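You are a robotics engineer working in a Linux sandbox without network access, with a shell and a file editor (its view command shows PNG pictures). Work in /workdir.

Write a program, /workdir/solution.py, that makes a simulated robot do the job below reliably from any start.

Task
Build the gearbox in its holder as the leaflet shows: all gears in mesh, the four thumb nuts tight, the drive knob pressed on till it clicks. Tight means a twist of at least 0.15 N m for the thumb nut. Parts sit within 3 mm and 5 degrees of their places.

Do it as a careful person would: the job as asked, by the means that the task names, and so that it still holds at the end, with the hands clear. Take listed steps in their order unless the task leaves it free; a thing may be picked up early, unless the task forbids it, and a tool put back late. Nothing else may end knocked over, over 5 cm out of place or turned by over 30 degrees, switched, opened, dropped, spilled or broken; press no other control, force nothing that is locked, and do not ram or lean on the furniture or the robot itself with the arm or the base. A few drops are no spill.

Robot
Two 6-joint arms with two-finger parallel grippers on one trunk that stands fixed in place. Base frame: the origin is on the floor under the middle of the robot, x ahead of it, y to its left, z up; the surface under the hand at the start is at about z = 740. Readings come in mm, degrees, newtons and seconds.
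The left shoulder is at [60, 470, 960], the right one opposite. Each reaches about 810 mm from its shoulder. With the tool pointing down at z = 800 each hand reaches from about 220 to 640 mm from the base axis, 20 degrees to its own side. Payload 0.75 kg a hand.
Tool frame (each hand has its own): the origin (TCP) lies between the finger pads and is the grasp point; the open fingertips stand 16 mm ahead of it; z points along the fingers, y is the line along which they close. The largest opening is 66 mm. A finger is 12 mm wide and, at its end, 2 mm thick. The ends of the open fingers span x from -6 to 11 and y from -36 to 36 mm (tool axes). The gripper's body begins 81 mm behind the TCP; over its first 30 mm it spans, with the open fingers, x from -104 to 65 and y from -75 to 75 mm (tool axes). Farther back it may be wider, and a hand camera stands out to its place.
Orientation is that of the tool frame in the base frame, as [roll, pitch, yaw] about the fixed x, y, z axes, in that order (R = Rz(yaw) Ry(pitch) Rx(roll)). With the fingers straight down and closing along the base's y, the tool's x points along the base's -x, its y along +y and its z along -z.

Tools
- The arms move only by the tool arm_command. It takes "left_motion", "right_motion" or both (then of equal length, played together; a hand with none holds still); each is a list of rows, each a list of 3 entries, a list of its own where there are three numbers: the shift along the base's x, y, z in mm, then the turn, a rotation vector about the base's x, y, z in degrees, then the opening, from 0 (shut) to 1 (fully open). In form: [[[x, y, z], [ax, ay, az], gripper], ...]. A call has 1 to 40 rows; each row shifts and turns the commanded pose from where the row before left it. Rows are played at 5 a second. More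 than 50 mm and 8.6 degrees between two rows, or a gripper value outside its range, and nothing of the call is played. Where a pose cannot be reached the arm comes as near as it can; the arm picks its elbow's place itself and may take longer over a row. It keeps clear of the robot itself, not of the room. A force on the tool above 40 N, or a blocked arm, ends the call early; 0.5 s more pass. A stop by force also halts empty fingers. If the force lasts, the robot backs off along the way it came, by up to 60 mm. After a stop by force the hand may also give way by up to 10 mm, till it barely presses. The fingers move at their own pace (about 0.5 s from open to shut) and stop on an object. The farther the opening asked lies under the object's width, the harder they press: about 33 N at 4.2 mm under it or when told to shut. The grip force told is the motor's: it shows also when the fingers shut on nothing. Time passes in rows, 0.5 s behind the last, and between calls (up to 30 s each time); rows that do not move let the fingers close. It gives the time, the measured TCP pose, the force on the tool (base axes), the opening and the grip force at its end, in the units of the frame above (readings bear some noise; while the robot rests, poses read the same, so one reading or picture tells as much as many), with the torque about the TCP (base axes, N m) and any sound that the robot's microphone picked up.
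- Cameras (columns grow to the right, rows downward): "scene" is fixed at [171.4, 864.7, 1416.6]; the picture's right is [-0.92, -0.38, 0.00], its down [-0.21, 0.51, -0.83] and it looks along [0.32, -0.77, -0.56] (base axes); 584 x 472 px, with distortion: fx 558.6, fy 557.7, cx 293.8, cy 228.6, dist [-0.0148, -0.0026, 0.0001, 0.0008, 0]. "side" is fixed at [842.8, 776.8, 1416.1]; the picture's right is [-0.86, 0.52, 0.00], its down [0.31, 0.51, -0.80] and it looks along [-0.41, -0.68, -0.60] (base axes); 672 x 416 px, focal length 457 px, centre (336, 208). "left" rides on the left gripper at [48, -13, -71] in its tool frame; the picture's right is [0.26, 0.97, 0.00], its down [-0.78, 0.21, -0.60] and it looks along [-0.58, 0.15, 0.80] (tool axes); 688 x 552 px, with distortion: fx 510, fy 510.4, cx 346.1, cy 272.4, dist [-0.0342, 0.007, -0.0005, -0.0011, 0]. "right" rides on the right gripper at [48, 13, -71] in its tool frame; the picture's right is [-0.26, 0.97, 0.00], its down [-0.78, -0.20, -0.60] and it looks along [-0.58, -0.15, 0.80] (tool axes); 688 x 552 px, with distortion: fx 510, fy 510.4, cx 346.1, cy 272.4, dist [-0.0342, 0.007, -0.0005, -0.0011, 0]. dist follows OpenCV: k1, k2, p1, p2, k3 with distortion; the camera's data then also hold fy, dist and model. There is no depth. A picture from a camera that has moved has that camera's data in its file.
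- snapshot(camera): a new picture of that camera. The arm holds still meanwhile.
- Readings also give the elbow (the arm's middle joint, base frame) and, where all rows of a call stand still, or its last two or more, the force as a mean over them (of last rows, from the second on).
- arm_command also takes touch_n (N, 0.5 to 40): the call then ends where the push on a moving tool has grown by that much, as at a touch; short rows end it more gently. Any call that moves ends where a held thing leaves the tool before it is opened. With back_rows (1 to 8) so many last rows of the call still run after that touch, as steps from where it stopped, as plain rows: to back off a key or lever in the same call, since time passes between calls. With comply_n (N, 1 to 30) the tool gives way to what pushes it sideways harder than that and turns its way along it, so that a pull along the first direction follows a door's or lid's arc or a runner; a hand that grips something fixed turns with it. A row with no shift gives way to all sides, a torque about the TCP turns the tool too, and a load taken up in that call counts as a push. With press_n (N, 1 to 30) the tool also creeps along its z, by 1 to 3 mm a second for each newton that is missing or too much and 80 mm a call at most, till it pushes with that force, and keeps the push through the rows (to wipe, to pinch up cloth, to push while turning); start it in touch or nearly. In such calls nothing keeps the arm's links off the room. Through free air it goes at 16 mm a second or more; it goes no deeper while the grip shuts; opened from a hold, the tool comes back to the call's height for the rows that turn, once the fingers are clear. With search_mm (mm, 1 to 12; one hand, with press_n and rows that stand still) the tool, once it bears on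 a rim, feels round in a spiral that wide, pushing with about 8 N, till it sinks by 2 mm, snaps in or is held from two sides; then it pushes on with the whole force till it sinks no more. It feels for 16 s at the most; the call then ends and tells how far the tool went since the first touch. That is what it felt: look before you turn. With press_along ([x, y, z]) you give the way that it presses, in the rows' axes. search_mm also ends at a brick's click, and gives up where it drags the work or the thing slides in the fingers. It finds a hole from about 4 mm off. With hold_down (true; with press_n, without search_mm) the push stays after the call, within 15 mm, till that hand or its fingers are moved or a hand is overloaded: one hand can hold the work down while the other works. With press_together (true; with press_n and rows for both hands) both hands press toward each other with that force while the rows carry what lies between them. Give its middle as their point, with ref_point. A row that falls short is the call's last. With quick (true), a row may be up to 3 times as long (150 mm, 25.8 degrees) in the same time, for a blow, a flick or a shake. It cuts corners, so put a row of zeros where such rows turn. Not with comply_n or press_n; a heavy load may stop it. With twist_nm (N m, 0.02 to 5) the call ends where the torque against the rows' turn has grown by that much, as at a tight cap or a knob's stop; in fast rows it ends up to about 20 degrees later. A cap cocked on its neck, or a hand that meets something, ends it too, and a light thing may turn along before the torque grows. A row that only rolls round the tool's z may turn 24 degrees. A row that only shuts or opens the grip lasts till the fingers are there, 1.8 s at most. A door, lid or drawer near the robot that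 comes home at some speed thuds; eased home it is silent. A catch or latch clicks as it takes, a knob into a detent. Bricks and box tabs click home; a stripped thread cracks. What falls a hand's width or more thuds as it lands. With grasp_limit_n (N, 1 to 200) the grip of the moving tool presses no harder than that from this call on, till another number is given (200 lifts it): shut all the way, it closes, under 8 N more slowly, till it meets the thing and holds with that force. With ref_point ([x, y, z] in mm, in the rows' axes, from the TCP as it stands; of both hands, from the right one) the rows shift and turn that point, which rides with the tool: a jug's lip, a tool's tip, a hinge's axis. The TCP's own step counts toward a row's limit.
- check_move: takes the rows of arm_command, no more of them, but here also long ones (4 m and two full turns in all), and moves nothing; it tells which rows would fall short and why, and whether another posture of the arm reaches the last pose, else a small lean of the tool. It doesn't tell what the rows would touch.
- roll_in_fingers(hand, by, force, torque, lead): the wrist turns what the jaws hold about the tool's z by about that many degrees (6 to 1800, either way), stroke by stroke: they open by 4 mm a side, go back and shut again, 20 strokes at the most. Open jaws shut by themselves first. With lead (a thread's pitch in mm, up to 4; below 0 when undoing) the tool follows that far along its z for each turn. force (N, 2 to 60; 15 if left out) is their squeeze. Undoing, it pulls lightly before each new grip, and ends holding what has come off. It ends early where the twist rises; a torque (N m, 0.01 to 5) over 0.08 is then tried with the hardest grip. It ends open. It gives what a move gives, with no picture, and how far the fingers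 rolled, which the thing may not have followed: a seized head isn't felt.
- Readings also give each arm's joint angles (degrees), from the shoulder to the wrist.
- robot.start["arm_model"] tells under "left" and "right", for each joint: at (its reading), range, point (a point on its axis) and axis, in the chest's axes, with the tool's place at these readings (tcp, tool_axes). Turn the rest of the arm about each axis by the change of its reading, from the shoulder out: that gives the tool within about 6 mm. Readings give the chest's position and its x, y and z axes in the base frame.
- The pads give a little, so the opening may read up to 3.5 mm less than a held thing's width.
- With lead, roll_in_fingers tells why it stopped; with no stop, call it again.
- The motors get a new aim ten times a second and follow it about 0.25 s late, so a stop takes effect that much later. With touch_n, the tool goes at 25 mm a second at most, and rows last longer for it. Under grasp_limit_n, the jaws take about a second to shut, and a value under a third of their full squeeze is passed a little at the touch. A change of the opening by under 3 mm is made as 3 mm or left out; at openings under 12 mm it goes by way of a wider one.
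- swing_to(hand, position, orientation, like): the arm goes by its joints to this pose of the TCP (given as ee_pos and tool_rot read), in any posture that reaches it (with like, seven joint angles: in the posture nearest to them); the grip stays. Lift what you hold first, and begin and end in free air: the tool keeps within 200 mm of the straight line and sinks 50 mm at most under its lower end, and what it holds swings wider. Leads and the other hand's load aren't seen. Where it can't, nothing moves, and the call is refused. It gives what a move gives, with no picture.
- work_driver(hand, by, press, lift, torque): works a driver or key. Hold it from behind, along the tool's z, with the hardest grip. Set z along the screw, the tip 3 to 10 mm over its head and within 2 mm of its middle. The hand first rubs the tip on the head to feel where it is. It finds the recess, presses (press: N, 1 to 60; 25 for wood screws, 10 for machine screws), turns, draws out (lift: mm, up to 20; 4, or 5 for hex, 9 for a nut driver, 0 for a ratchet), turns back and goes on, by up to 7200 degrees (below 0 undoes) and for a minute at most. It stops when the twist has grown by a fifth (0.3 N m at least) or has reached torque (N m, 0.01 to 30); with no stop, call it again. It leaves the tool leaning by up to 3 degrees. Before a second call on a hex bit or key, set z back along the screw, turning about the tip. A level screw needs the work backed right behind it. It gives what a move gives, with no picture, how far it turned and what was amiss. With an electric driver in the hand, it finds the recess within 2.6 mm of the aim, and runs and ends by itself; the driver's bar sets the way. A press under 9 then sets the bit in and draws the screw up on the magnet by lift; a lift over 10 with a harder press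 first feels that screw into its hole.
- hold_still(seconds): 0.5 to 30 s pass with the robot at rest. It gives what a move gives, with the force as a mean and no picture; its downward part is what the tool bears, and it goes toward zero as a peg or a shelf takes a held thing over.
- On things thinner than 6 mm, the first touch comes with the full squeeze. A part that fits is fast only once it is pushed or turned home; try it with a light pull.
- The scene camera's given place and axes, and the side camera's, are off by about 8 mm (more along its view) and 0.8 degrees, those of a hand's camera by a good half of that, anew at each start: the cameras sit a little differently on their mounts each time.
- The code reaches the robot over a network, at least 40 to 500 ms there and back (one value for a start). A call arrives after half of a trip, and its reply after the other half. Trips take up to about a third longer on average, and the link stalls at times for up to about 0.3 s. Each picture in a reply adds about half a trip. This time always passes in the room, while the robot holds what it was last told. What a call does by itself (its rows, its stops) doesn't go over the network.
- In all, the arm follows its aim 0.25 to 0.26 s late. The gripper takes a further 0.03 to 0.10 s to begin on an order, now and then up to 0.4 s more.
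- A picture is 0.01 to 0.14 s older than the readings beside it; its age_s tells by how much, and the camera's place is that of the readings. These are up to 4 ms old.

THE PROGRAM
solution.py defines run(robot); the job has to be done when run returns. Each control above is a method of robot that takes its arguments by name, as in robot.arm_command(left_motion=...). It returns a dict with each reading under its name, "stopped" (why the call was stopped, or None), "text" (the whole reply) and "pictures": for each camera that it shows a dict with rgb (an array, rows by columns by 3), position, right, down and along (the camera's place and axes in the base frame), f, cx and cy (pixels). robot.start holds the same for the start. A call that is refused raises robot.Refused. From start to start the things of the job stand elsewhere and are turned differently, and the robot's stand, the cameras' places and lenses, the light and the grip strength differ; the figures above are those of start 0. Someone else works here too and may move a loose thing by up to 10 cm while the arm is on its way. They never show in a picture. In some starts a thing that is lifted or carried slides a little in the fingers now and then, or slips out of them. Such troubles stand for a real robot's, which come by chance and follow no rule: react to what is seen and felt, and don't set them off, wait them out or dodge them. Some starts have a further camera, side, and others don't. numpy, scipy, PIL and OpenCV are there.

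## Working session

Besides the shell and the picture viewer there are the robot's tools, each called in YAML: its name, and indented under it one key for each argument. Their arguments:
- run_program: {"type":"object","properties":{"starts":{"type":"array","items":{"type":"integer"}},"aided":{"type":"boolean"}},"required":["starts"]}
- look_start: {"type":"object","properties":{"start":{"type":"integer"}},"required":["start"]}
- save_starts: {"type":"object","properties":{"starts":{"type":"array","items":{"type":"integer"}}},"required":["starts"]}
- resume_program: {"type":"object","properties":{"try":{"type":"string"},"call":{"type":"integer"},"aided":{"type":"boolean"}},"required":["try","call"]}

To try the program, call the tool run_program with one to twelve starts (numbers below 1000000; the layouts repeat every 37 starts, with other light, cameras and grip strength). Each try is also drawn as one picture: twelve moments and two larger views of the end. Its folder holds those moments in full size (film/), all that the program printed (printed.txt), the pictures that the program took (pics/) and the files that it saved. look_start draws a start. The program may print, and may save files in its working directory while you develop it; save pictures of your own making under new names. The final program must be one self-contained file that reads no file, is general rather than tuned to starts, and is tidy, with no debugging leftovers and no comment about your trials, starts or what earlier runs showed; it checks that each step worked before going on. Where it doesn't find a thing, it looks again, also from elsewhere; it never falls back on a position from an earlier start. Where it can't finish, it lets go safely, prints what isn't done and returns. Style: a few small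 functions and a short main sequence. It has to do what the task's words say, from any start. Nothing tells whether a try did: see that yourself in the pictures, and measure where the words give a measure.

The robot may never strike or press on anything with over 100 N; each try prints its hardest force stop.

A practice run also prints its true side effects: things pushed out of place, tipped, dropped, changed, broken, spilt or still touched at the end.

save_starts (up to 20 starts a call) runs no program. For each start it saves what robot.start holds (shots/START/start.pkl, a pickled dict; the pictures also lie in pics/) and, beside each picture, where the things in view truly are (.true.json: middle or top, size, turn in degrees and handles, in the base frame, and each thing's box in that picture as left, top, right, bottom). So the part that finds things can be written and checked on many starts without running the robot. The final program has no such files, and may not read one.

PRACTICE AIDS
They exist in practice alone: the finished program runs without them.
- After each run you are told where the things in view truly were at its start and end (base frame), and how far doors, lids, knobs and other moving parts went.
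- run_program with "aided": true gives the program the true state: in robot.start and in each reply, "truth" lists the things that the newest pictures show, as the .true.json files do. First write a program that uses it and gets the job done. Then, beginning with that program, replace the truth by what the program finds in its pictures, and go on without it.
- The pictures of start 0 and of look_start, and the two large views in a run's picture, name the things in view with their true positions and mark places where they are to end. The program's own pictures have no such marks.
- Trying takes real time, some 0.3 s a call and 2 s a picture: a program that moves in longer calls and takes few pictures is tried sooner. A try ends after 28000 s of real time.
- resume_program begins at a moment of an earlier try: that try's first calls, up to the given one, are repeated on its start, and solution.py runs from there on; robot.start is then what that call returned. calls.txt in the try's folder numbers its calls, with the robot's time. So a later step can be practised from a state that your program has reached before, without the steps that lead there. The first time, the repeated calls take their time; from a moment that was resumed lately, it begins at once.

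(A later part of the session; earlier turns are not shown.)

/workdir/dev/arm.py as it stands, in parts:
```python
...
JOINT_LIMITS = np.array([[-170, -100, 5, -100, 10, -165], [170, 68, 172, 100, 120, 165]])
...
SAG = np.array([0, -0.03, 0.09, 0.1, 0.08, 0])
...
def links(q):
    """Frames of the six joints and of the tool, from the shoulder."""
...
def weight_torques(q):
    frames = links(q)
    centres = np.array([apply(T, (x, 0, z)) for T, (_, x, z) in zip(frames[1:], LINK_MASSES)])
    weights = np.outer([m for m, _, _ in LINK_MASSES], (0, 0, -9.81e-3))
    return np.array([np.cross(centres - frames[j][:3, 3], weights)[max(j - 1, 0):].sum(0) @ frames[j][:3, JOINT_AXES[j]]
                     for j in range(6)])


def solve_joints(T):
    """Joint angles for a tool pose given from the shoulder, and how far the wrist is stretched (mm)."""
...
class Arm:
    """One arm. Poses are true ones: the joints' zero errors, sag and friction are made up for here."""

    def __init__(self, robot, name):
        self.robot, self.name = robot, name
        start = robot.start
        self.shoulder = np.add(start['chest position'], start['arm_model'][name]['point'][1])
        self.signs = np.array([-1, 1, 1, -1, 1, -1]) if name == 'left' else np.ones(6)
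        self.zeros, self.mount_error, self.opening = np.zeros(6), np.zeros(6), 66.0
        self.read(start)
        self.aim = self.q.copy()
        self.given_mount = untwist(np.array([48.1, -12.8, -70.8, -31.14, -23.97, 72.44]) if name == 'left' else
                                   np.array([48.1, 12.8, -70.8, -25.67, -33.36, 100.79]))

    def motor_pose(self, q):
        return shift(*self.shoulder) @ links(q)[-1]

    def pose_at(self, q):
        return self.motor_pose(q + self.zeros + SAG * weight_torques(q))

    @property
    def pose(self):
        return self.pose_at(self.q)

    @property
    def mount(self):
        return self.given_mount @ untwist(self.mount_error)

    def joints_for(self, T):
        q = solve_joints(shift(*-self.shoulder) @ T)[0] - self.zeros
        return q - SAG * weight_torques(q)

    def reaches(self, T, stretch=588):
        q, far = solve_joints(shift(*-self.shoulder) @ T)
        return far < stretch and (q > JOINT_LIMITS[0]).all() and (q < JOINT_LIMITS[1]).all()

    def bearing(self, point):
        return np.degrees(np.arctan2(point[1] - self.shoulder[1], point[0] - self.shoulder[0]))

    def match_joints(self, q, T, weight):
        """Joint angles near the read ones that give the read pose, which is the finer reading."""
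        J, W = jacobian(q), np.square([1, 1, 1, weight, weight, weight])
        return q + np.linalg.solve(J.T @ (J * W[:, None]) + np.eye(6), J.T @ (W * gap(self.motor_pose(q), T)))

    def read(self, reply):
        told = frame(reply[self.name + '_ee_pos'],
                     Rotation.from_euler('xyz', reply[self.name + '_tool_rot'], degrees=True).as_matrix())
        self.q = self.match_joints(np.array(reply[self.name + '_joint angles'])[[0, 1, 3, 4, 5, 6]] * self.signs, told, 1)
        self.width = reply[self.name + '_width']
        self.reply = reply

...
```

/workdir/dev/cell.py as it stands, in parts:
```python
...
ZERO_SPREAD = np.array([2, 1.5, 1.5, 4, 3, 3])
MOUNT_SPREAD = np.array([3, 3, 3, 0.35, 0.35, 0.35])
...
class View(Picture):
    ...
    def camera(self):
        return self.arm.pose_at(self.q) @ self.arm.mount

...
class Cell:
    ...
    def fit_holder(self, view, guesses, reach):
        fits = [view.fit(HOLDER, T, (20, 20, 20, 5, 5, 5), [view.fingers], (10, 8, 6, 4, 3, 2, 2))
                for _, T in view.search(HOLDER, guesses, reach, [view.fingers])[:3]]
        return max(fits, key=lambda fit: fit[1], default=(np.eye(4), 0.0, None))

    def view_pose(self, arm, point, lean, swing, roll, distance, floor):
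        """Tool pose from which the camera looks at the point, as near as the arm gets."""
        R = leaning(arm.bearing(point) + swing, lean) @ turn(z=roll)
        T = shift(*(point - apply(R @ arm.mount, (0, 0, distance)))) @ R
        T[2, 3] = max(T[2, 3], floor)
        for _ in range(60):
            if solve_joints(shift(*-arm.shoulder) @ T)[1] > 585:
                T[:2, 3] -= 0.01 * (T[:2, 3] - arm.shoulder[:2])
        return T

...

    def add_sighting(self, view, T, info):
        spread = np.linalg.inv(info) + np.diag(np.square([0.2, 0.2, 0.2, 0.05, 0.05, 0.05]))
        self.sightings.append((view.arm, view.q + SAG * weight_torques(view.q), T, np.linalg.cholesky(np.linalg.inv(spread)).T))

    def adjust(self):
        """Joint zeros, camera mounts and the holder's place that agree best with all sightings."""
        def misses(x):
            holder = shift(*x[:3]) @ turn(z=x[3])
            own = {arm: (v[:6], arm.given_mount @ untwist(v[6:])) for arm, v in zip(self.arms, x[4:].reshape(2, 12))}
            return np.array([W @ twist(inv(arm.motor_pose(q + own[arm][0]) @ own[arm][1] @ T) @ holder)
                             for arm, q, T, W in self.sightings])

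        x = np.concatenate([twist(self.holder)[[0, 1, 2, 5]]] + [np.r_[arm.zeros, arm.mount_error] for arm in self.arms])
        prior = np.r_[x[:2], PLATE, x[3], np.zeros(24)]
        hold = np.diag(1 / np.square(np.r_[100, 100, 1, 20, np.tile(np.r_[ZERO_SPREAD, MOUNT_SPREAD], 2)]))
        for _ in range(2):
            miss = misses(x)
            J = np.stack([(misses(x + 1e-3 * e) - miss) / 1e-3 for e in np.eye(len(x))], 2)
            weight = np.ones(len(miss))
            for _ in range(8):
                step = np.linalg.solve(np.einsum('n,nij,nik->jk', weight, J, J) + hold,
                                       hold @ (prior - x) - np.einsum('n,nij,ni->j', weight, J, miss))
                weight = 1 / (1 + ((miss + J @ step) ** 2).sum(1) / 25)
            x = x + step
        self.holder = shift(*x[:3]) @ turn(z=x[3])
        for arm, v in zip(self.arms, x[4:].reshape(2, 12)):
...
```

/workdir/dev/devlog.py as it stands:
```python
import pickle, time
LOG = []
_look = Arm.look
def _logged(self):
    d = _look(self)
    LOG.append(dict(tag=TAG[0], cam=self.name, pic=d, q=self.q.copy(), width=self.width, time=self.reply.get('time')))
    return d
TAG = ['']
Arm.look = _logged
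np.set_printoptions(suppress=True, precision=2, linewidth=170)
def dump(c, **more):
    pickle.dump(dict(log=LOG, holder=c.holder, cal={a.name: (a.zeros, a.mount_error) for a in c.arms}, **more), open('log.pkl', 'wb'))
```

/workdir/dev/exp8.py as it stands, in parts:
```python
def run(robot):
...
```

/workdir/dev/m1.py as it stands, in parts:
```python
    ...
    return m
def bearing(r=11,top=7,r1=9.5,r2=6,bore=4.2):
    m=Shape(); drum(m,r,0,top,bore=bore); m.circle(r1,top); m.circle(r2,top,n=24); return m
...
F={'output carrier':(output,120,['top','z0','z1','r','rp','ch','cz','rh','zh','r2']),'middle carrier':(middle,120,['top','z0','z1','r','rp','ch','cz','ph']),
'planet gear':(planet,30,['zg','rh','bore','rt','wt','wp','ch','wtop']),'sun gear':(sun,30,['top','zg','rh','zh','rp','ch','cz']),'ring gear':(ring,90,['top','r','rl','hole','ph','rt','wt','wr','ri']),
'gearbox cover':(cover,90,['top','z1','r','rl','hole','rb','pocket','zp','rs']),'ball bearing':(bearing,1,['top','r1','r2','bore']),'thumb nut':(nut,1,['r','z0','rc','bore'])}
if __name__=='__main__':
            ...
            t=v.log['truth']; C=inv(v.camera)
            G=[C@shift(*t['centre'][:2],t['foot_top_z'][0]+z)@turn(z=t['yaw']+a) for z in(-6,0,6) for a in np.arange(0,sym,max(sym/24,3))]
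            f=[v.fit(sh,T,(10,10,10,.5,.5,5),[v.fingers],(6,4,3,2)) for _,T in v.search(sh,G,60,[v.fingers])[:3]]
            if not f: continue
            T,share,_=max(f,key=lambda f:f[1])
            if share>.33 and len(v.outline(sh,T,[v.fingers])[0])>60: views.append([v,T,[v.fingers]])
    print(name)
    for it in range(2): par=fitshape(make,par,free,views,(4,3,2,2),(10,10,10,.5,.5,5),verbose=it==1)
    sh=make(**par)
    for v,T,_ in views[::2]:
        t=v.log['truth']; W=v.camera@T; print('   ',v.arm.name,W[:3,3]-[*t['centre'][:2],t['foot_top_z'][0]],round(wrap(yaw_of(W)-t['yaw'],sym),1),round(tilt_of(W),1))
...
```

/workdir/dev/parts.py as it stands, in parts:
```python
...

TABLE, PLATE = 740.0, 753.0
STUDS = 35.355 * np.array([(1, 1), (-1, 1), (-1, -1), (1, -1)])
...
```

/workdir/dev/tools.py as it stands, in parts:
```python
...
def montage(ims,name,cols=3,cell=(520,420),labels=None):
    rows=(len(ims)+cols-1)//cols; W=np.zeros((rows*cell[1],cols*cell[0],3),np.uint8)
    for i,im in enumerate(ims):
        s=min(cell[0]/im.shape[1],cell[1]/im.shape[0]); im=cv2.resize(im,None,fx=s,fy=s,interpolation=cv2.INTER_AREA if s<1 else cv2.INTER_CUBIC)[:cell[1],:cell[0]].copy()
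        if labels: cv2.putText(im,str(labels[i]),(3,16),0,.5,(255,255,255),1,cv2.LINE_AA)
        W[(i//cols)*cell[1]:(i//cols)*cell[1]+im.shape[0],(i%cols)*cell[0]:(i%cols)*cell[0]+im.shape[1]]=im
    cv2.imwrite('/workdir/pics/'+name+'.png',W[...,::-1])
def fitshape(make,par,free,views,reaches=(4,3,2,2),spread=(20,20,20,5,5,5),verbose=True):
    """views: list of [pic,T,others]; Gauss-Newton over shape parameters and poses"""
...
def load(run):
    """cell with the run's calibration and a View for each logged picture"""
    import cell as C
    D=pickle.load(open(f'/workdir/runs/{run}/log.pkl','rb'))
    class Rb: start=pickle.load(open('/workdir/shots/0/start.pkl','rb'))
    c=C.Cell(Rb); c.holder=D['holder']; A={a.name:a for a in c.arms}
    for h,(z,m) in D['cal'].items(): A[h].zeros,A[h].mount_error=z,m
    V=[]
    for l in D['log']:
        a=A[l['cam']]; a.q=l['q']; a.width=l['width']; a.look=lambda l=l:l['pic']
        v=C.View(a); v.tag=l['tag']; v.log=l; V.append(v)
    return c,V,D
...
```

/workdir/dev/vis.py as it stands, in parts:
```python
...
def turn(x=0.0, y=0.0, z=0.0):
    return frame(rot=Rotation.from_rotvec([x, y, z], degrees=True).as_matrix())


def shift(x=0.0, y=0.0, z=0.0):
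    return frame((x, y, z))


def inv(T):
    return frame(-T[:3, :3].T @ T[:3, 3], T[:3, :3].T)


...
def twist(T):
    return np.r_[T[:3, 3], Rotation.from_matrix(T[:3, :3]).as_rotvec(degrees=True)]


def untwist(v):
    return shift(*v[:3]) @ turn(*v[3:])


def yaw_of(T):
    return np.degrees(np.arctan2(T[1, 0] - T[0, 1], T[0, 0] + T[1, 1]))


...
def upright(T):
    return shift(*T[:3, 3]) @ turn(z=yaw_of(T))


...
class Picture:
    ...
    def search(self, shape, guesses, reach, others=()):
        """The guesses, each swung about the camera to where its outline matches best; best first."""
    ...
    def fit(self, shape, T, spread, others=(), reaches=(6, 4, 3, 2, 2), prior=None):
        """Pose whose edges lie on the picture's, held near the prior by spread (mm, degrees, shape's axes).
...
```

```bash
cd /workdir/dev; cat > k3.py <<'E'
from tools import *
from cell import *
import m1, arm as AR
def gather(run):
    c,V,D=load(run); S=[]
    for v in V:
        if v.tag=='holder':
            T,sh,info=c.fit_holder(v,[inv(v.camera)@c.holder],10); S.append((v.arm.name,v.q,T,info,None))
    for name in('output carrier','middle carrier','ring gear','gearbox cover'):
        par,_,obs=pickle.load(open(f'fit_{name[:3]}.pkl','rb')); sh=m1.F[name][0](**par)
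        for v in V:
            for h,q,T,t in obs:
                if np.allclose(q,v.q):
                    T,share,info=v.fit(sh,T,(10,10,10,3,3,5),[v.fingers],(3,2,2))
                    if share>.8: S.append((h,q,T,info,t))
    return c,S
if __name__=='__main__':
  R=[gather(r) for r in('011_start0','011_start21')]
  pickle.dump([(c.holder,{a.name:(a.shoulder,a.given_mount,a.zeros,a.mount_error) for a in c.arms},S) for c,S in R],open('k3.pkl','wb'))
E
python3 k3.py; cat > k4.py <<'E'
from tools import *
from cell import *
R=pickle.load(open('k3.pkl','rb'))
for H,A,S in R:
  names=sorted({s[4]['name'] for s in S if s[4]})
  W=[np.linalg.cholesky(np.linalg.inv(np.linalg.inv(s[3])+np.diag(np.square([.15,.15,.15,.04,.04,.04])))).T for s in S]; G=[weight_torques(s[1]) for s in S]
  for mode in('holder','truth','truth+sag'):
    def res(x,show=False):
        out=[]; pri=[]
        P={n:x[40+4*i:44+4*i] for i,n in enumerate(names)}
        for (h,q,T,info,t),w,g in zip(S,W,G):
            if t and mode=='holder': continue
            p=x[4:22] if h=='left' else x[22:40]; C=shift(*A[h][0])@links(q+p[:6]+(SAG+p[12:])*g)[-1]@A[h][1]@untwist(p[6:12])
            if t:
                M=C@T; U=shift(*(np.r_[t['centre'][:2],740]+P[t['name']][:3]))@turn(z=yaw_of(M))
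            else: U=shift(*x[:3])@turn(z=x[3])
            e=twist(inv(C@T)@U); out.append(w@e)
            if show: print(h,t['name'][:4] if t else 'hold',q.round(),g[1:5].round(1),e)
        sg=.1 if 'sag' in mode else 1e-4
        for p in(x[4:22],x[22:40]): pri+=list(p/np.r_[ZERO_SPREAD,MOUNT_SPREAD,np.full(6,sg)])
        return np.r_[np.ravel(out),pri,x[40:]/.35,x[2]-753]
    x=np.r_[H[:3,3],yaw_of(H),A['left'][2],A['left'][3],np.zeros(6),A['right'][2],A['right'][3],np.zeros(6),np.zeros(4*len(names))]
    r=least_squares(res,x,x_scale='jac'); x=r.x; sd=np.sqrt(np.diag(np.linalg.inv(r.jac.T@r.jac)))
    print(mode,'cost',round(2*r.cost),len(r.fun),x[:4],sd[:4])
    for o in(4,22): print('   ',x[o:o+6],x[o+6:o+12],(SAG+x[o+12:o+18]).round(3).tolist(), sd[o:o+3])
E
time python3 k4.py
```

```text
holder cost 129 185 [531.51  45.06 754.52  -0.71] [0.24 0.27 0.44 0.04]
    [-1.64  0.96 -1.38  3.08 -1.06 -2.15] [-0.9   5.65  6.49  0.09  0.19  0.12] [-0.0, -0.03, 0.09, 0.1, 0.08, -0.0] [0.03 0.07 0.08]
    [-0.53  0.04 -0.09 -0.36  0.97  3.35] [-2.23  0.16 -4.56 -0.3   0.2   0.24] [0.0, -0.03, 0.09, 0.1, 0.08, 0.0] [0.02 0.09 0.12]
truth cost 1275 305 [530.96  47.86 753.79  -0.62] [0.12 0.13 0.17 0.03]
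    [-1.54  0.6  -0.84  3.13 -1.15 -2.11] [-0.29  4.39  7.    0.01  0.16  0.09] [0.0, -0.03, 0.09, 0.1, 0.08, -0.0] [0.02 0.03 0.03]
    [-0.33  0.4  -0.45 -0.39  0.92  3.44] [-1.79  1.09 -4.88 -0.27  0.18  0.21] [0.0, -0.03, 0.09, 0.1, 0.08, 0.0] [0.01 0.05 0.06]
truth+sag cost 816 305 [530.57  49.63 753.48  -0.54] [0.15 0.17 0.18 0.03]
    [-1.46 -0.39 -0.25  3.16 -1.28 -2.13] [-0.12  4.09  6.74  0.    0.14  0.07] [0.0, 0.067, 0.036, 0.152, 0.107, -0.0] [0.02 0.06 0.05]
    [-0.24  1.27 -0.64 -0.35  1.08  3.46] [-1.6   1.5  -5.57 -0.3   0.17  0.21] [0.0, -0.08, -0.004, -0.096, 0.14, -0.0] [0.02 0.12 0.13]
holder cost 268 185 [ 486.07   10.58  751.93 -178.54] [0.23 0.23 0.43 0.04]
    [ 2.58  0.08 -0.11 -2.86  2.25 -0.54] [ 4.86  1.15 -0.98  0.13 -0.07 -0.13] [0.0, -0.03, 0.09, 0.1, 0.08, -0.0] [0.02 0.07 0.09]
    [ 0.04  0.59 -0.58  2.7  -3.68  0.77] [ 1.61 -3.71 -2.69 -0.16  0.4   0.29] [-0.0, -0.03, 0.09, 0.1, 0.08, 0.0] [0.02 0.07 0.08]
truth cost 2988 293 [ 483.76    6.76  753.24 -178.67] [0.13 0.12 0.17 0.03]
    [ 2.25  0.3  -0.49 -2.93  2.41 -0.75] [ 3.56  2.46 -1.85  0.14  0.02 -0.05] [-0.0, -0.03, 0.09, 0.1, 0.08, 0.0] [0.02 0.03 0.03]
    [-0.06 -0.38  0.49  2.78 -3.74  0.78] [ 1.37 -5.57 -1.83 -0.15  0.39  0.29] [-0.0, -0.03, 0.09, 0.1, 0.08, 0.0] [0.02 0.05 0.05]
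truth+sag cost 1756 293 [ 482.2     3.39  754.24 -178.89] [0.17 0.17 0.18 0.03]
    [ 1.96  0.75 -0.41 -2.96  2.53 -0.78] [ 3.54  2.77 -2.06  0.14  0.01 -0.06] [-0.0, -0.063, -0.032, 0.115, 0.102, -0.0] [0.02 0.06 0.07]
    [-0.15 -2.62  2.04  2.77 -4.03  0.89] [ 1.38 -6.28 -2.84 -0.28  0.41  0.3 ] [-0.0, 0.16, -0.047, 0.157, -0.407, 0.0] [0.02 0.1  0.1 ]
real	0m12.890s
user	0m14.939s
sys	0m0.072s
```

```bash
cd /workdir/dev; cat > k4.py <<'E'
from tools import *
from cell import *
R=pickle.load(open('k3.pkl','rb'))
for H,A,S in R:
  names=sorted({s[4]['name'] for s in S if s[4]})
  W=[np.linalg.cholesky(np.linalg.inv(np.linalg.inv(s[3])+np.diag(np.square([.15,.15,.15,.04,.04,.04])))).T for s in S]; G=[weight_torques(s[1]) for s in S]
  for mode in('trunk','bases','bases+sag','bases+scale'):
    def res(x,show=False):
        out=[]; pri=[]
        P={n:x[70+3*i:73+3*i] for i,n in enumerate(names)}
        for (h,q,T,info,t),w,g in zip(S,W,G):
            p=x[10:40] if h=='left' else x[40:70]; C=untwist(x[4:10])@shift(*A[h][0])@untwist(p[18:24])@links(q+p[:6]+(SAG+p[12:18])*g+p[24:]*(q-[0,35,60,0,70,0])/100)[-1]@A[h][1]@untwist(p[6:12])
            if t:
                M=C@T; U=shift(*(np.r_[t['centre'][:2],740]+P[t['name']][:3]))@turn(z=yaw_of(M))
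            else: U=shift(*x[:3])@turn(z=x[3])
            e=twist(inv(C@T)@U); out.append(w@e)
            if show: print(h,t['name'][:4] if t else 'hold',q.round(),g[1:5].round(1),e)
        for p in(x[10:40],x[40:70]): pri+=list(p/np.r_[ZERO_SPREAD,MOUNT_SPREAD,np.full(6,.1 if 'sag' in mode else 1e-4),np.array([5,5,5,1,1,.001])*(1 if 'bases' in mode else 1e-4),np.full(6,1 if 'scale' in mode else 1e-4)])
        return np.r_[np.ravel(out),pri,x[70:]/.4,x[2]-753,x[4:10]/np.array([10,10,10,2,2,2])/(1 if 'trunk' in mode else 1e-4)]
    x=np.r_[H[:3,3],yaw_of(H),np.zeros(6),A['left'][2],A['left'][3],np.zeros(18),A['right'][2],A['right'][3],np.zeros(18),np.zeros(3*len(names))]
    r=least_squares(res,x,x_scale='jac'); x=r.x; sd=np.sqrt(np.diag(np.linalg.inv(r.jac.T@r.jac)))
    print(mode,'cost',round(2*r.cost),6*len(S),x[:4],x[4:10],x[70:])
    for o in(10,40): print('   ',x[o:o+6],x[o+6:o+12],(SAG+x[o+12:o+18]).round(3).tolist() if 'sag' in mode else x[o+24:o+30],x[o+18:o+23])
E
time python3 k4.py
```

```text
trunk cost 317 252 [529.28  50.19 754.38  -0.06] [-4.31 -1.68 -0.42 -0.    0.18  0.65] [ 0.02  0.25 -0.12 -0.26  0.02  0.63  0.31 -0.3  -0.23 -0.06  0.03 -0.5 ]
    [-1.64  0.62 -1.16  3.16 -1.07 -2.12] [-0.79  5.45  6.76  0.07  0.24  0.15] [-0.  0.  0. -0. -0.  0.] [-0. -0. -0.  0. -0.]
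    [-0.48 -0.08 -0.11 -0.41  0.96  3.38] [-1.96  0.5  -4.7  -0.3   0.14  0.19] [ 0.  0. -0.  0.  0. -0.] [0. 0. 0. 0. 0.]
bases cost 262 252 [530.01  50.24 754.3    0.03] [-0. -0. -0.  0. -0.  0.] [-0.1   0.21 -0.32  0.    0.12  0.69  0.11 -0.11  0.    0.   -0.2  -0.59]
    [-0.81  0.4  -1.14  3.15 -1.   -2.05] [-0.57  5.67  6.62  0.08  0.21  0.13] [-0.  0.  0. -0. -0.  0.] [-7.12 -2.62 -1.55  0.11  0.26]
    [ 0.15  0.06 -0.01 -0.45  0.84  3.29] [-2.4  -0.02 -4.28 -0.35  0.17  0.22] [ 0.  0. -0.  0.  0. -0.] [ 4.4  -0.3   1.47  0.04  0.17]
bases+sag cost 174 252 [530.5   50.06 754.27  -0.01] [-0. -0. -0.  0. -0.  0.] [-0.07  0.06 -0.38  0.17  0.13  0.55  0.14 -0.14  0.08 -0.22 -0.04 -0.45]
    [-0.82 -0.13 -0.71  3.18 -0.95 -2.02] [-0.38  5.46  6.24  0.01  0.2   0.12] [0.0, 0.012, -0.026, 0.109, 0.116, 0.0] [-6.23 -2.96 -1.78  0.2   0.43]
    [ 0.11 -0.18  0.29 -0.44  0.88  3.3 ] [-2.43  0.14 -4.81 -0.37  0.18  0.22] [-0.0, -0.008, 0.011, -0.012, 0.032, 0.0] [4.76 0.   0.85 0.01 0.18]
bases+scale cost 179 252 [530.45  50.12 754.4   -0.  ] [-0. -0. -0.  0. -0.  0.] [-0.03 -0.23 -0.46  0.14  0.24  0.55  0.06  0.05  0.06 -0.17 -0.05 -0.36]
    [-0.77  0.29 -1.2   3.18 -0.93 -2.01] [-0.4   5.29  6.48  0.01  0.2   0.12] [ 0.08  0.57  0.24 -0.05  0.1   0.07] [-6.43 -3.06 -1.33  0.16  0.39]
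    [ 0.04 -0.18  0.1  -0.45  0.93  3.28] [-2.48  0.03 -4.51 -0.35  0.18  0.22] [0.15 0.42 0.22 0.13 0.16 0.01] [4.95 0.41 0.14 0.03 0.17]
trunk cost 543 240 [ 481.15    1.11  753.74 -179.84] [-2.69 -1.21  1.56 -0.18 -0.08 -1.25] [-0.04 -0.93  0.4  -0.18  1.09  0.62  0.15  0.01 -0.27  0.07 -0.17 -0.86]
    [ 2.52  0.22 -0.17 -2.89  2.37 -0.58] [ 4.23  1.85 -1.78  0.15  0.   -0.07] [-0.  0. -0. -0.  0.  0.] [ 0.  0.  0. -0. -0.]
    [ 0.07  0.32 -0.19  2.79 -3.82  0.87] [ 1.68 -4.32 -2.13 -0.14  0.47  0.34] [-0.  0. -0. -0.  0.  0.] [-0. -0. -0.  0.  0.]
bases cost 291 240 [ 479.76    0.7   754.25 -179.87] [-0. -0.  0. -0. -0. -0.] [ 0.48 -0.35 -0.03 -0.55 -0.08  0.52 -0.35  0.51 -0.    0.46 -0.09 -0.71]
    [ 0.94  0.74 -0.27 -2.91  2.3  -0.81] [ 3.62  2.17 -1.95  0.25  0.06 -0.02] [-0.  0. -0. -0.  0.  0.] [ 7.22  3.07 -0.08 -0.58 -0.38]
    [-0.89  0.83 -0.35  2.84 -3.84  1.13] [ 2.75 -3.96 -2.55 -0.11  0.38  0.26] [-0.  0. -0. -0.  0.  0.] [-13.52  -3.07   2.74   0.15  -0.35]
bases+sag cost 167 240 [ 480.12    0.56  754.32 -179.86] [-0. -0.  0. -0. -0. -0.] [ 0.55 -0.73 -0.21 -0.4   0.06  0.5  -0.33  0.6   0.06  0.22  0.08 -0.58]
    [ 0.97  0.39  0.03 -2.91  2.36 -0.79] [ 3.76  2.37 -2.51  0.21  0.04 -0.04] [-0.0, -0.007, 0.009, 0.056, 0.006, 0.0] [ 7.43  2.43 -0.72 -0.46 -0.29]
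    [-0.85  0.84  0.14  2.88 -3.75  1.15] [ 2.64 -3.79 -3.24 -0.17  0.4   0.28] [-0.0, -0.021, -0.086, 0.147, -0.029, 0.0] [-12.84  -3.62   2.6    0.06  -0.35]
bases+scale cost 187 240 [ 480.13    0.13  754.46 -179.91] [-0. -0.  0. -0. -0. -0.] [ 0.34  0.1  -0.37 -0.29 -0.32  0.37 -0.33  0.3   0.17  0.32 -0.06 -0.41]
    [ 0.94  0.66 -0.44 -2.89  2.4  -0.77] [ 3.8   1.99 -2.06  0.2   0.04 -0.04] [-0.02  0.47  0.3  -0.02  0.16  0.02] [ 7.4   2.49  0.23 -0.46 -0.26]
    [-0.78  0.96 -0.7   2.84 -3.61  1.11] [ 2.54 -3.42 -3.71 -0.12  0.39  0.27] [-0.32  0.44  0.35 -0.3   0.42 -0.13] [-13.57  -3.22   1.1    0.16  -0.39]
real	0m43.081s
user	0m46.983s
sys	0m0.082s
```

```bash
cd /workdir/dev; cat > k5.py <<'E'
from tools import *
from cell import *
R=pickle.load(open('k3.pkl','rb')); OUT=[]
for H,A,S in R:
  names=sorted({s[4]['name'] for s in S if s[4]})
  W=[np.linalg.cholesky(np.linalg.inv(np.linalg.inv(s[3])+np.diag(np.square([.15,.15,.15,.04,.04,.04])))).T for s in S]; G=[weight_torques(s[1]) for s in S]
  for SG in(np.array([0,.01,.02,.05,.05,0]),np.array([0,0,0,.1,.1,0]),np.zeros(6)):
    def res(x,show=False):
        out=[]; pri=[]
        P={n:x[40+3*i:43+3*i] for i,n in enumerate(names)}
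        for (h,q,T,info,t),w,g in zip(S,W,G):
            p=x[4:22] if h=='left' else x[22:40]; C=shift(*A[h][0])@untwist(p[12:18])@links(q+p[:6]+SG*g)[-1]@A[h][1]@untwist(p[6:12])
            if t:
                M=C@T; U=shift(*(np.r_[t['centre'][:2],740]+P[t['name']][:3]))@turn(z=yaw_of(M))
            else: U=shift(*x[:3])@turn(z=x[3])
            e=twist(inv(C@T)@U); out.append(w@e)
            if show: print(h,t['name'][:4] if t else 'hold',q.round(),g[1:5].round(1),e)
        for p in(x[4:22],x[22:40]): pri+=list(p/np.r_[ZERO_SPREAD,MOUNT_SPREAD,8,8,4,.5,.5,.001])
        return np.r_[np.ravel(out),pri,x[40:]/.4,x[2]-754]
    x=np.r_[H[:3,3],yaw_of(H),A['left'][2],A['left'][3],np.zeros(6),A['right'][2],A['right'][3],np.zeros(6),np.zeros(3*len(names))]
    r=least_squares(res,x,x_scale='jac'); x=r.x
    print(SG,'cost',round(2*r.cost),6*len(S),x[:4],x[40:])
  for o in(4,22): print('   ',x[o:o+6],x[o+6:o+12],x[o+12:o+18])
  OUT.append(x)
pickle.dump(OUT,open('k5.pkl','wb'))
E
time python3 k5.py
```

```text
[0.   0.01 0.02 0.05 0.05 0.  ] cost 183 252 [530.58  50.17 754.24   0.01] [-0.13  0.4  -0.37  0.17  0.09  0.62  0.08 -0.28  0.1  -0.13 -0.2  -0.37]
[0.  0.  0.  0.1 0.1 0. ] cost 178 252 [530.47  50.06 754.36   0.02] [-0.07  0.15 -0.33  0.15  0.11  0.63  0.11 -0.13  0.1  -0.18 -0.13 -0.46]
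[0. 0. 0. 0. 0. 0.] cost 177 252 [530.47  50.   754.36   0.01] [-0.07  0.14 -0.32  0.15  0.11  0.61  0.11 -0.12  0.13 -0.19 -0.13 -0.46]
    [-0.8  -0.04 -0.82  3.18 -0.95 -2.02] [-0.4   5.74  6.05  0.03  0.2   0.12] [-6.48 -3.13 -2.12  0.21  0.43 -0.  ]
    [ 0.13 -0.29  0.38 -0.45  0.88  3.29] [-2.45  0.15 -4.91 -0.37  0.18  0.22] [ 5.01 -0.07  0.73  0.01  0.18  0.  ]
[0.   0.01 0.02 0.05 0.05 0.  ] cost 242 240 [ 480.17    0.51  754.09 -179.88] [ 0.36 -0.25 -0.08 -0.45 -0.21  0.34 -0.19  0.6   0.17  0.29 -0.14 -0.47]
[0.  0.  0.  0.1 0.1 0. ] cost 218 240 [ 480.14    0.44  754.24 -179.87] [ 0.45 -0.49 -0.06 -0.39 -0.14  0.45 -0.29  0.61  0.08  0.24  0.02 -0.52]
[0. 0. 0. 0. 0. 0.] cost 198 240 [ 480.16    0.42  754.26 -179.88] [ 0.42 -0.47 -0.04 -0.36 -0.1   0.46 -0.29  0.57  0.07  0.24  0.   -0.55]
    [ 0.96  0.29  0.1  -2.91  2.36 -0.78] [ 3.79  2.38 -2.59  0.21  0.04 -0.04] [ 7.68  2.26 -0.85 -0.44 -0.28  0.  ]
    [-0.89  0.39  0.11  2.85 -3.82  1.13] [ 2.64 -4.02 -2.99 -0.14  0.39  0.27] [-12.6   -2.86   2.11   0.09  -0.3   -0.  ]
real	0m15.586s
user	0m17.671s
sys	0m0.148s
```

```bash
cd /workdir/dev; python3 - <<'E'
import re
s=open('arm.py').read()
s=re.sub(r"LINK_MASSES = .*\nSAG = .*\n","",s)
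s=re.sub(r"def weight_torques\(q\):.*?\n\n\n","",s,flags=re.S)
a=s.index("        self.zeros, self.mount_error"); b=s.index("    def bearing")
s=s[:a]+'''        self.given_mount = untwist(np.array([48.1, -12.8, -70.8, -31.14, -23.97, 72.44]) if name == 'left' else
                                   np.array([48.1, 12.8, -70.8, -25.67, -33.36, 100.79]))
        self.set_errors(np.zeros(17))
        self.read(start)
        self.aim, self.opening = self.q.copy(), 66.0

    def set_errors(self, errors):
        """Errors of the six joint zeros, of the camera's mount (six) and of the arm's foot (five)."""
        self.errors, self.zeros = errors, errors[:6]
        self.mount = self.given_mount @ untwist(errors[6:12])
        self.foot = shift(*self.shoulder) @ untwist(np.r_[errors[12:], 0])

    def motor_pose(self, q):
        return shift(*self.shoulder) @ links(q)[-1]

    def pose_at(self, q):
        return self.foot @ links(q + self.zeros)[-1]

    @property
    def pose(self):
        return self.pose_at(self.q)

    def joints_for(self, T):
        return solve_joints(inv(self.foot) @ T)[0] - self.zeros

    def stretch(self, T):
        """How far the wrist is from the shoulder for this pose; endless where a joint cannot do it."""
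        q, far = solve_joints(inv(self.foot) @ T)
        q = q - self.zeros
        return far if (q > JOINT_LIMITS[0]).all() and (q < JOINT_LIMITS[1]).all() else np.inf

'''+s[b:]
s=s.replace("the joints' zero errors, sag and friction","the arm's build errors and its friction")
open('arm.py','w').write(s)
s=open('cell.py').read()
s=re.sub(r"ZERO_SPREAD = .*\nMOUNT_SPREAD = .*\n","ERROR_SPREAD = np.array([1.5, 1, 1, 4, 3, 3, 4, 4, 4, 0.3, 0.3, 0.3, 8, 5, 3, 0.35, 0.35])\n",s)
s=s.replace("solve_joints(shift(*-arm.shoulder) @ T)[1]","solve_joints(inv(arm.foot) @ T)[1]")
a=s.index("    def add_sighting")
s=s[:a]+'''    def add_sighting(self, view, T, info):
        spread = np.linalg.inv(info) + np.diag(np.square([0.15, 0.15, 0.15, 0.04, 0.04, 0.04]))
        self.sightings.append((view.arm, view.q, T, np.linalg.cholesky(np.linalg.inv(spread)).T))

    def adjust(self):
        """The arms' errors and the holder's place that agree best with all sightings."""
        def misses(x):
            self.holder = shift(x[0], x[1], PLATE) @ turn(z=x[2])
            for arm, errors in zip(self.arms, x[3:].reshape(2, -1)):
                arm.set_errors(errors)
            return np.array([W @ twist(inv(arm.pose_at(q) @ arm.mount @ T) @ self.holder) for arm, q, T, W in self.sightings])

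        x = np.concatenate([self.holder[:2, 3], [yaw_of(self.holder)]] + [arm.errors for arm in self.arms])
        hold = np.diag(np.r_[0, 0, 0, np.tile(1 / ERROR_SPREAD ** 2, 2)])
        for _ in range(2):
            miss = misses(x)
            J = np.stack([(misses(x + 1e-3 * e) - miss) / 1e-3 for e in np.eye(len(x))], 2)
            weight = np.ones(len(miss))
            for _ in range(8):
                step = -np.linalg.solve(np.einsum('n,nij,nik->jk', weight, J, J) + hold,
                                        np.einsum('n,nij,ni->j', weight, J, miss) + hold @ x)
                weight = 1 / (1 + ((miss + J @ step) ** 2).sum(1) / 25)
            x = x + step
        return misses(x)
'''
open('cell.py','w').write(s)
s=open('parts.py').read().replace("740.0, 753.0","740.0, 754.2"); open('parts.py','w').write(s)
s=open('tools.py').read().replace("    for h,(z,m) in D['cal'].items(): A[h].zeros,A[h].mount_error=z,m","    for h,e in D['cal'].items(): A[h].set_errors(np.r_[e[0],e[1],np.zeros(5)] if len(e)==2 else e)\n    if run in('011_start0','011_start21'):\n        x=pickle.load(open('k5.pkl','rb'))[run[-1]=='1']; A['left'].set_errors(x[4:21]); A['right'].set_errors(x[22:39]); c.holder=shift(*x[:3])@turn(z=x[3])"); open('tools.py','w').write(s)
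s=open('devlog.py').read().replace("(a.zeros, a.mount_error)","a.errors"); open('devlog.py','w').write(s)
s=open('m1.py').read()
s=s.replace("for z in(-6,0,6) for a","for z in(0,) for a").replace("v.search(sh,G,60,","v.search(sh,G,6,").replace("share>.33","share>.55")
s=s.replace("f=[v.fit(sh,T,(10,10,10,.5,.5,5),[v.fingers],(6,4,3,2))","f=[v.fit(sh,T,(1,1,.2,.1,.1,5),[v.fingers],(6,4,3,2))")
s=s.replace("    for it in range(2): par=fitshape(make,par,free,views,(4,3,2,2),(10,10,10,.5,.5,5),verbose=it==1)","""    for it in range(6):
        for w in views:
            W=w[0].camera@w[1]; W=upright(W); W[2,3]=w[0].log['truth']['foot_top_z'][0]; w[1]=inv(w[0].camera)@W
        par=fitshape(make,par,free,views,(3 if it<2 else 2,),(1,1,.12,.1,.1,5),verbose=it==5)""")
s=s.replace("for v,T,_ in views[::2]:","for v,T,_ in views[::3]:\n        T=v.fit(sh,T,(10,10,10,.2,.2,5),[v.fingers],(2,2))[0]")
s=s.replace("['zg','rh','bore','rt'","['top','zg','rh','bore','rt'").replace("['top','r1','r2','bore']","['r','top','r1','r2','bore']").replace("['r','z0','rc','bore']","['top','r','z0','rc','bore']")
open('m1.py','w').write(s)
E
python3 m1.py; cat > v6.py <<'E'
from tools import *
ims=[]
for n in('out','mid','pla','sun','rin','gea','bal','thu'):
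    I=pickle.load(open(f'fit_{n}.pkl','rb'))[1]; ims+=[I[1],I[3]]
montage(ims,'a',4,(480,440))
E
python3 v6.py
```

```text
output carrier
{'top': '45.71±0.07', 'z0': '19.00±0.09', 'z1': '26.18±0.07', 'r': '28.91±0.02', 'rp': '3.90±0.01', 'ch': '1.25±0.02', 'cz': '1.45±0.05', 'rh': '11.98±0.10', 'zh': '12.03±0.94', 'r2': '15.53±1.76'} share [0.85 0.94 0.91 0.92 0.94 0.92 0.96 0.96 0.98 0.9 ]
    left [ 0.27 -0.33  0.16] -30.4 0.0
    left [ 0.24 -0.06  0.1 ] -30.4 0.3
    left [-0.26  0.71 -0.03] -30.1 0.0
    left [-0.06  0.29 -0.16] -30.2 0.1
middle carrier
{'top': '48.37±0.06', 'z0': '21.68±0.08', 'z1': '28.82±0.07', 'r': '28.90±0.02', 'rp': '3.90±0.01', 'ch': '1.26±0.02', 'cz': '1.44±0.05', 'ph': '0.35±0.31'} share [0.88 0.92 0.92 0.86 0.8  0.92 0.9  0.9  0.9  0.83]
    left [0.1 0.1 0.4] -30.0 0.1
    left [ 0.44 -0.03 -0.26] -30.1 0.2
    left [-0.37 -0.   -0.12] -30.2 0.1
    left [-0.21 -0.17 -0.01] -30.2 0.2
planet gear
{'top': '21.11±0.12', 'zg': '12.16±0.13', 'rh': '7.47±0.02', 'bore': '4.11±0.03', 'rt': '13.63±0.03', 'wt': '0.58±0.03', 'wp': '1.63±0.03', 'ch': '1.39±0.07', 'wtop': '0.95±0.02'} share [0.89 0.86 0.92 0.86 0.84 0.89 0.85 0.87 0.86]
    right [ 0.42 -0.1  -0.4 ] 14.7 0.1
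    right [ 0.11  0.6  -0.22] 14.9 0.0
    right [-1.02 -0.42  0.49] 14.9 0.0
sun gear
{'top': '52.54±0.09', 'zg': '12.97±0.09', 'rh': '6.90±0.03', 'zh': '22.76±0.09', 'rp': '3.87±0.03', 'ch': '1.16±0.06', 'cz': '1.28±0.09'} share [0.79 0.87 0.74 0.74 0.76 0.69 0.82]
    right [-1.42  0.29  0.01] 0.5 0.0
    right [-1.26 -0.53  0.31] -0.5 0.2
    right [-0.99 -2.02  0.34] -0.5 0.1
ring gear
{'top': '29.37±0.03', 'r': '43.99±0.02', 'rl': '6.99±0.01', 'hole': '3.29±0.02', 'ph': '0.00±0.02', 'rt': '34.50±1.91', 'wt': '0.49±0.59', 'wr': '1.72±0.02', 'ri': '38.66±0.04'} share [0.91 0.93 0.91 0.96 0.87 0.91 0.94 0.91 0.93 0.89]
    left [-0.32 -0.6  -0.58] 0.3 0.0
    left [-0.56  0.32 -0.12] 0.4 0.1
    left [ 0.02  0.06 -0.47] -0.2 0.0
    left [ 0.24 -0.12 -0.47] -0.3 0.1
gearbox cover
{'top': '25.61±0.06', 'z1': '15.79±0.04', 'r': '43.94±0.04', 'rl': '6.91±0.03', 'hole': '3.24±0.04', 'rb': '15.81±0.04', 'pocket': '11.29±0.10', 'zp': '18.96±0.49', 'rs': '6.43±0.86'} share [0.87 0.87 0.88 0.9 ]
    right [-0.12  0.02 -0.47] 0.0 0.0
    right [ 0.26 -0.7   0.43] -0.1 0.1
ball bearing
{'r': '10.97±0.02', 'top': '7.05±0.09', 'r1': '9.41±0.02', 'r2': '6.03±0.03', 'bore': '4.34±0.03'} share [0.96 0.97 0.93 0.92 0.93 0.94 0.95]
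    right [-0.49 -0.49 -0.04] 0.4 0.0
    right [ 0.7  -0.48 -1.16] -0.1 0.1
    right [-0.47 -1.15  0.18] -0.2 0.0
thumb nut
{'top': '14.77±0.19', 'r': '11.03±0.03', 'z0': '5.13±0.22', 'rc': '8.31±0.16', 'bore': '3.23±0.03'} share [0.81 0.86 0.89 0.84 0.81 0.89 0.92 0.92]
    left [ 0.2  -0.89  0.17] 0.2 0.1
    left [-0.83  1.27 -0.43] 0.2 0.1
    right [-1.55 -0.95  0.1 ] -0.1 0.0
```

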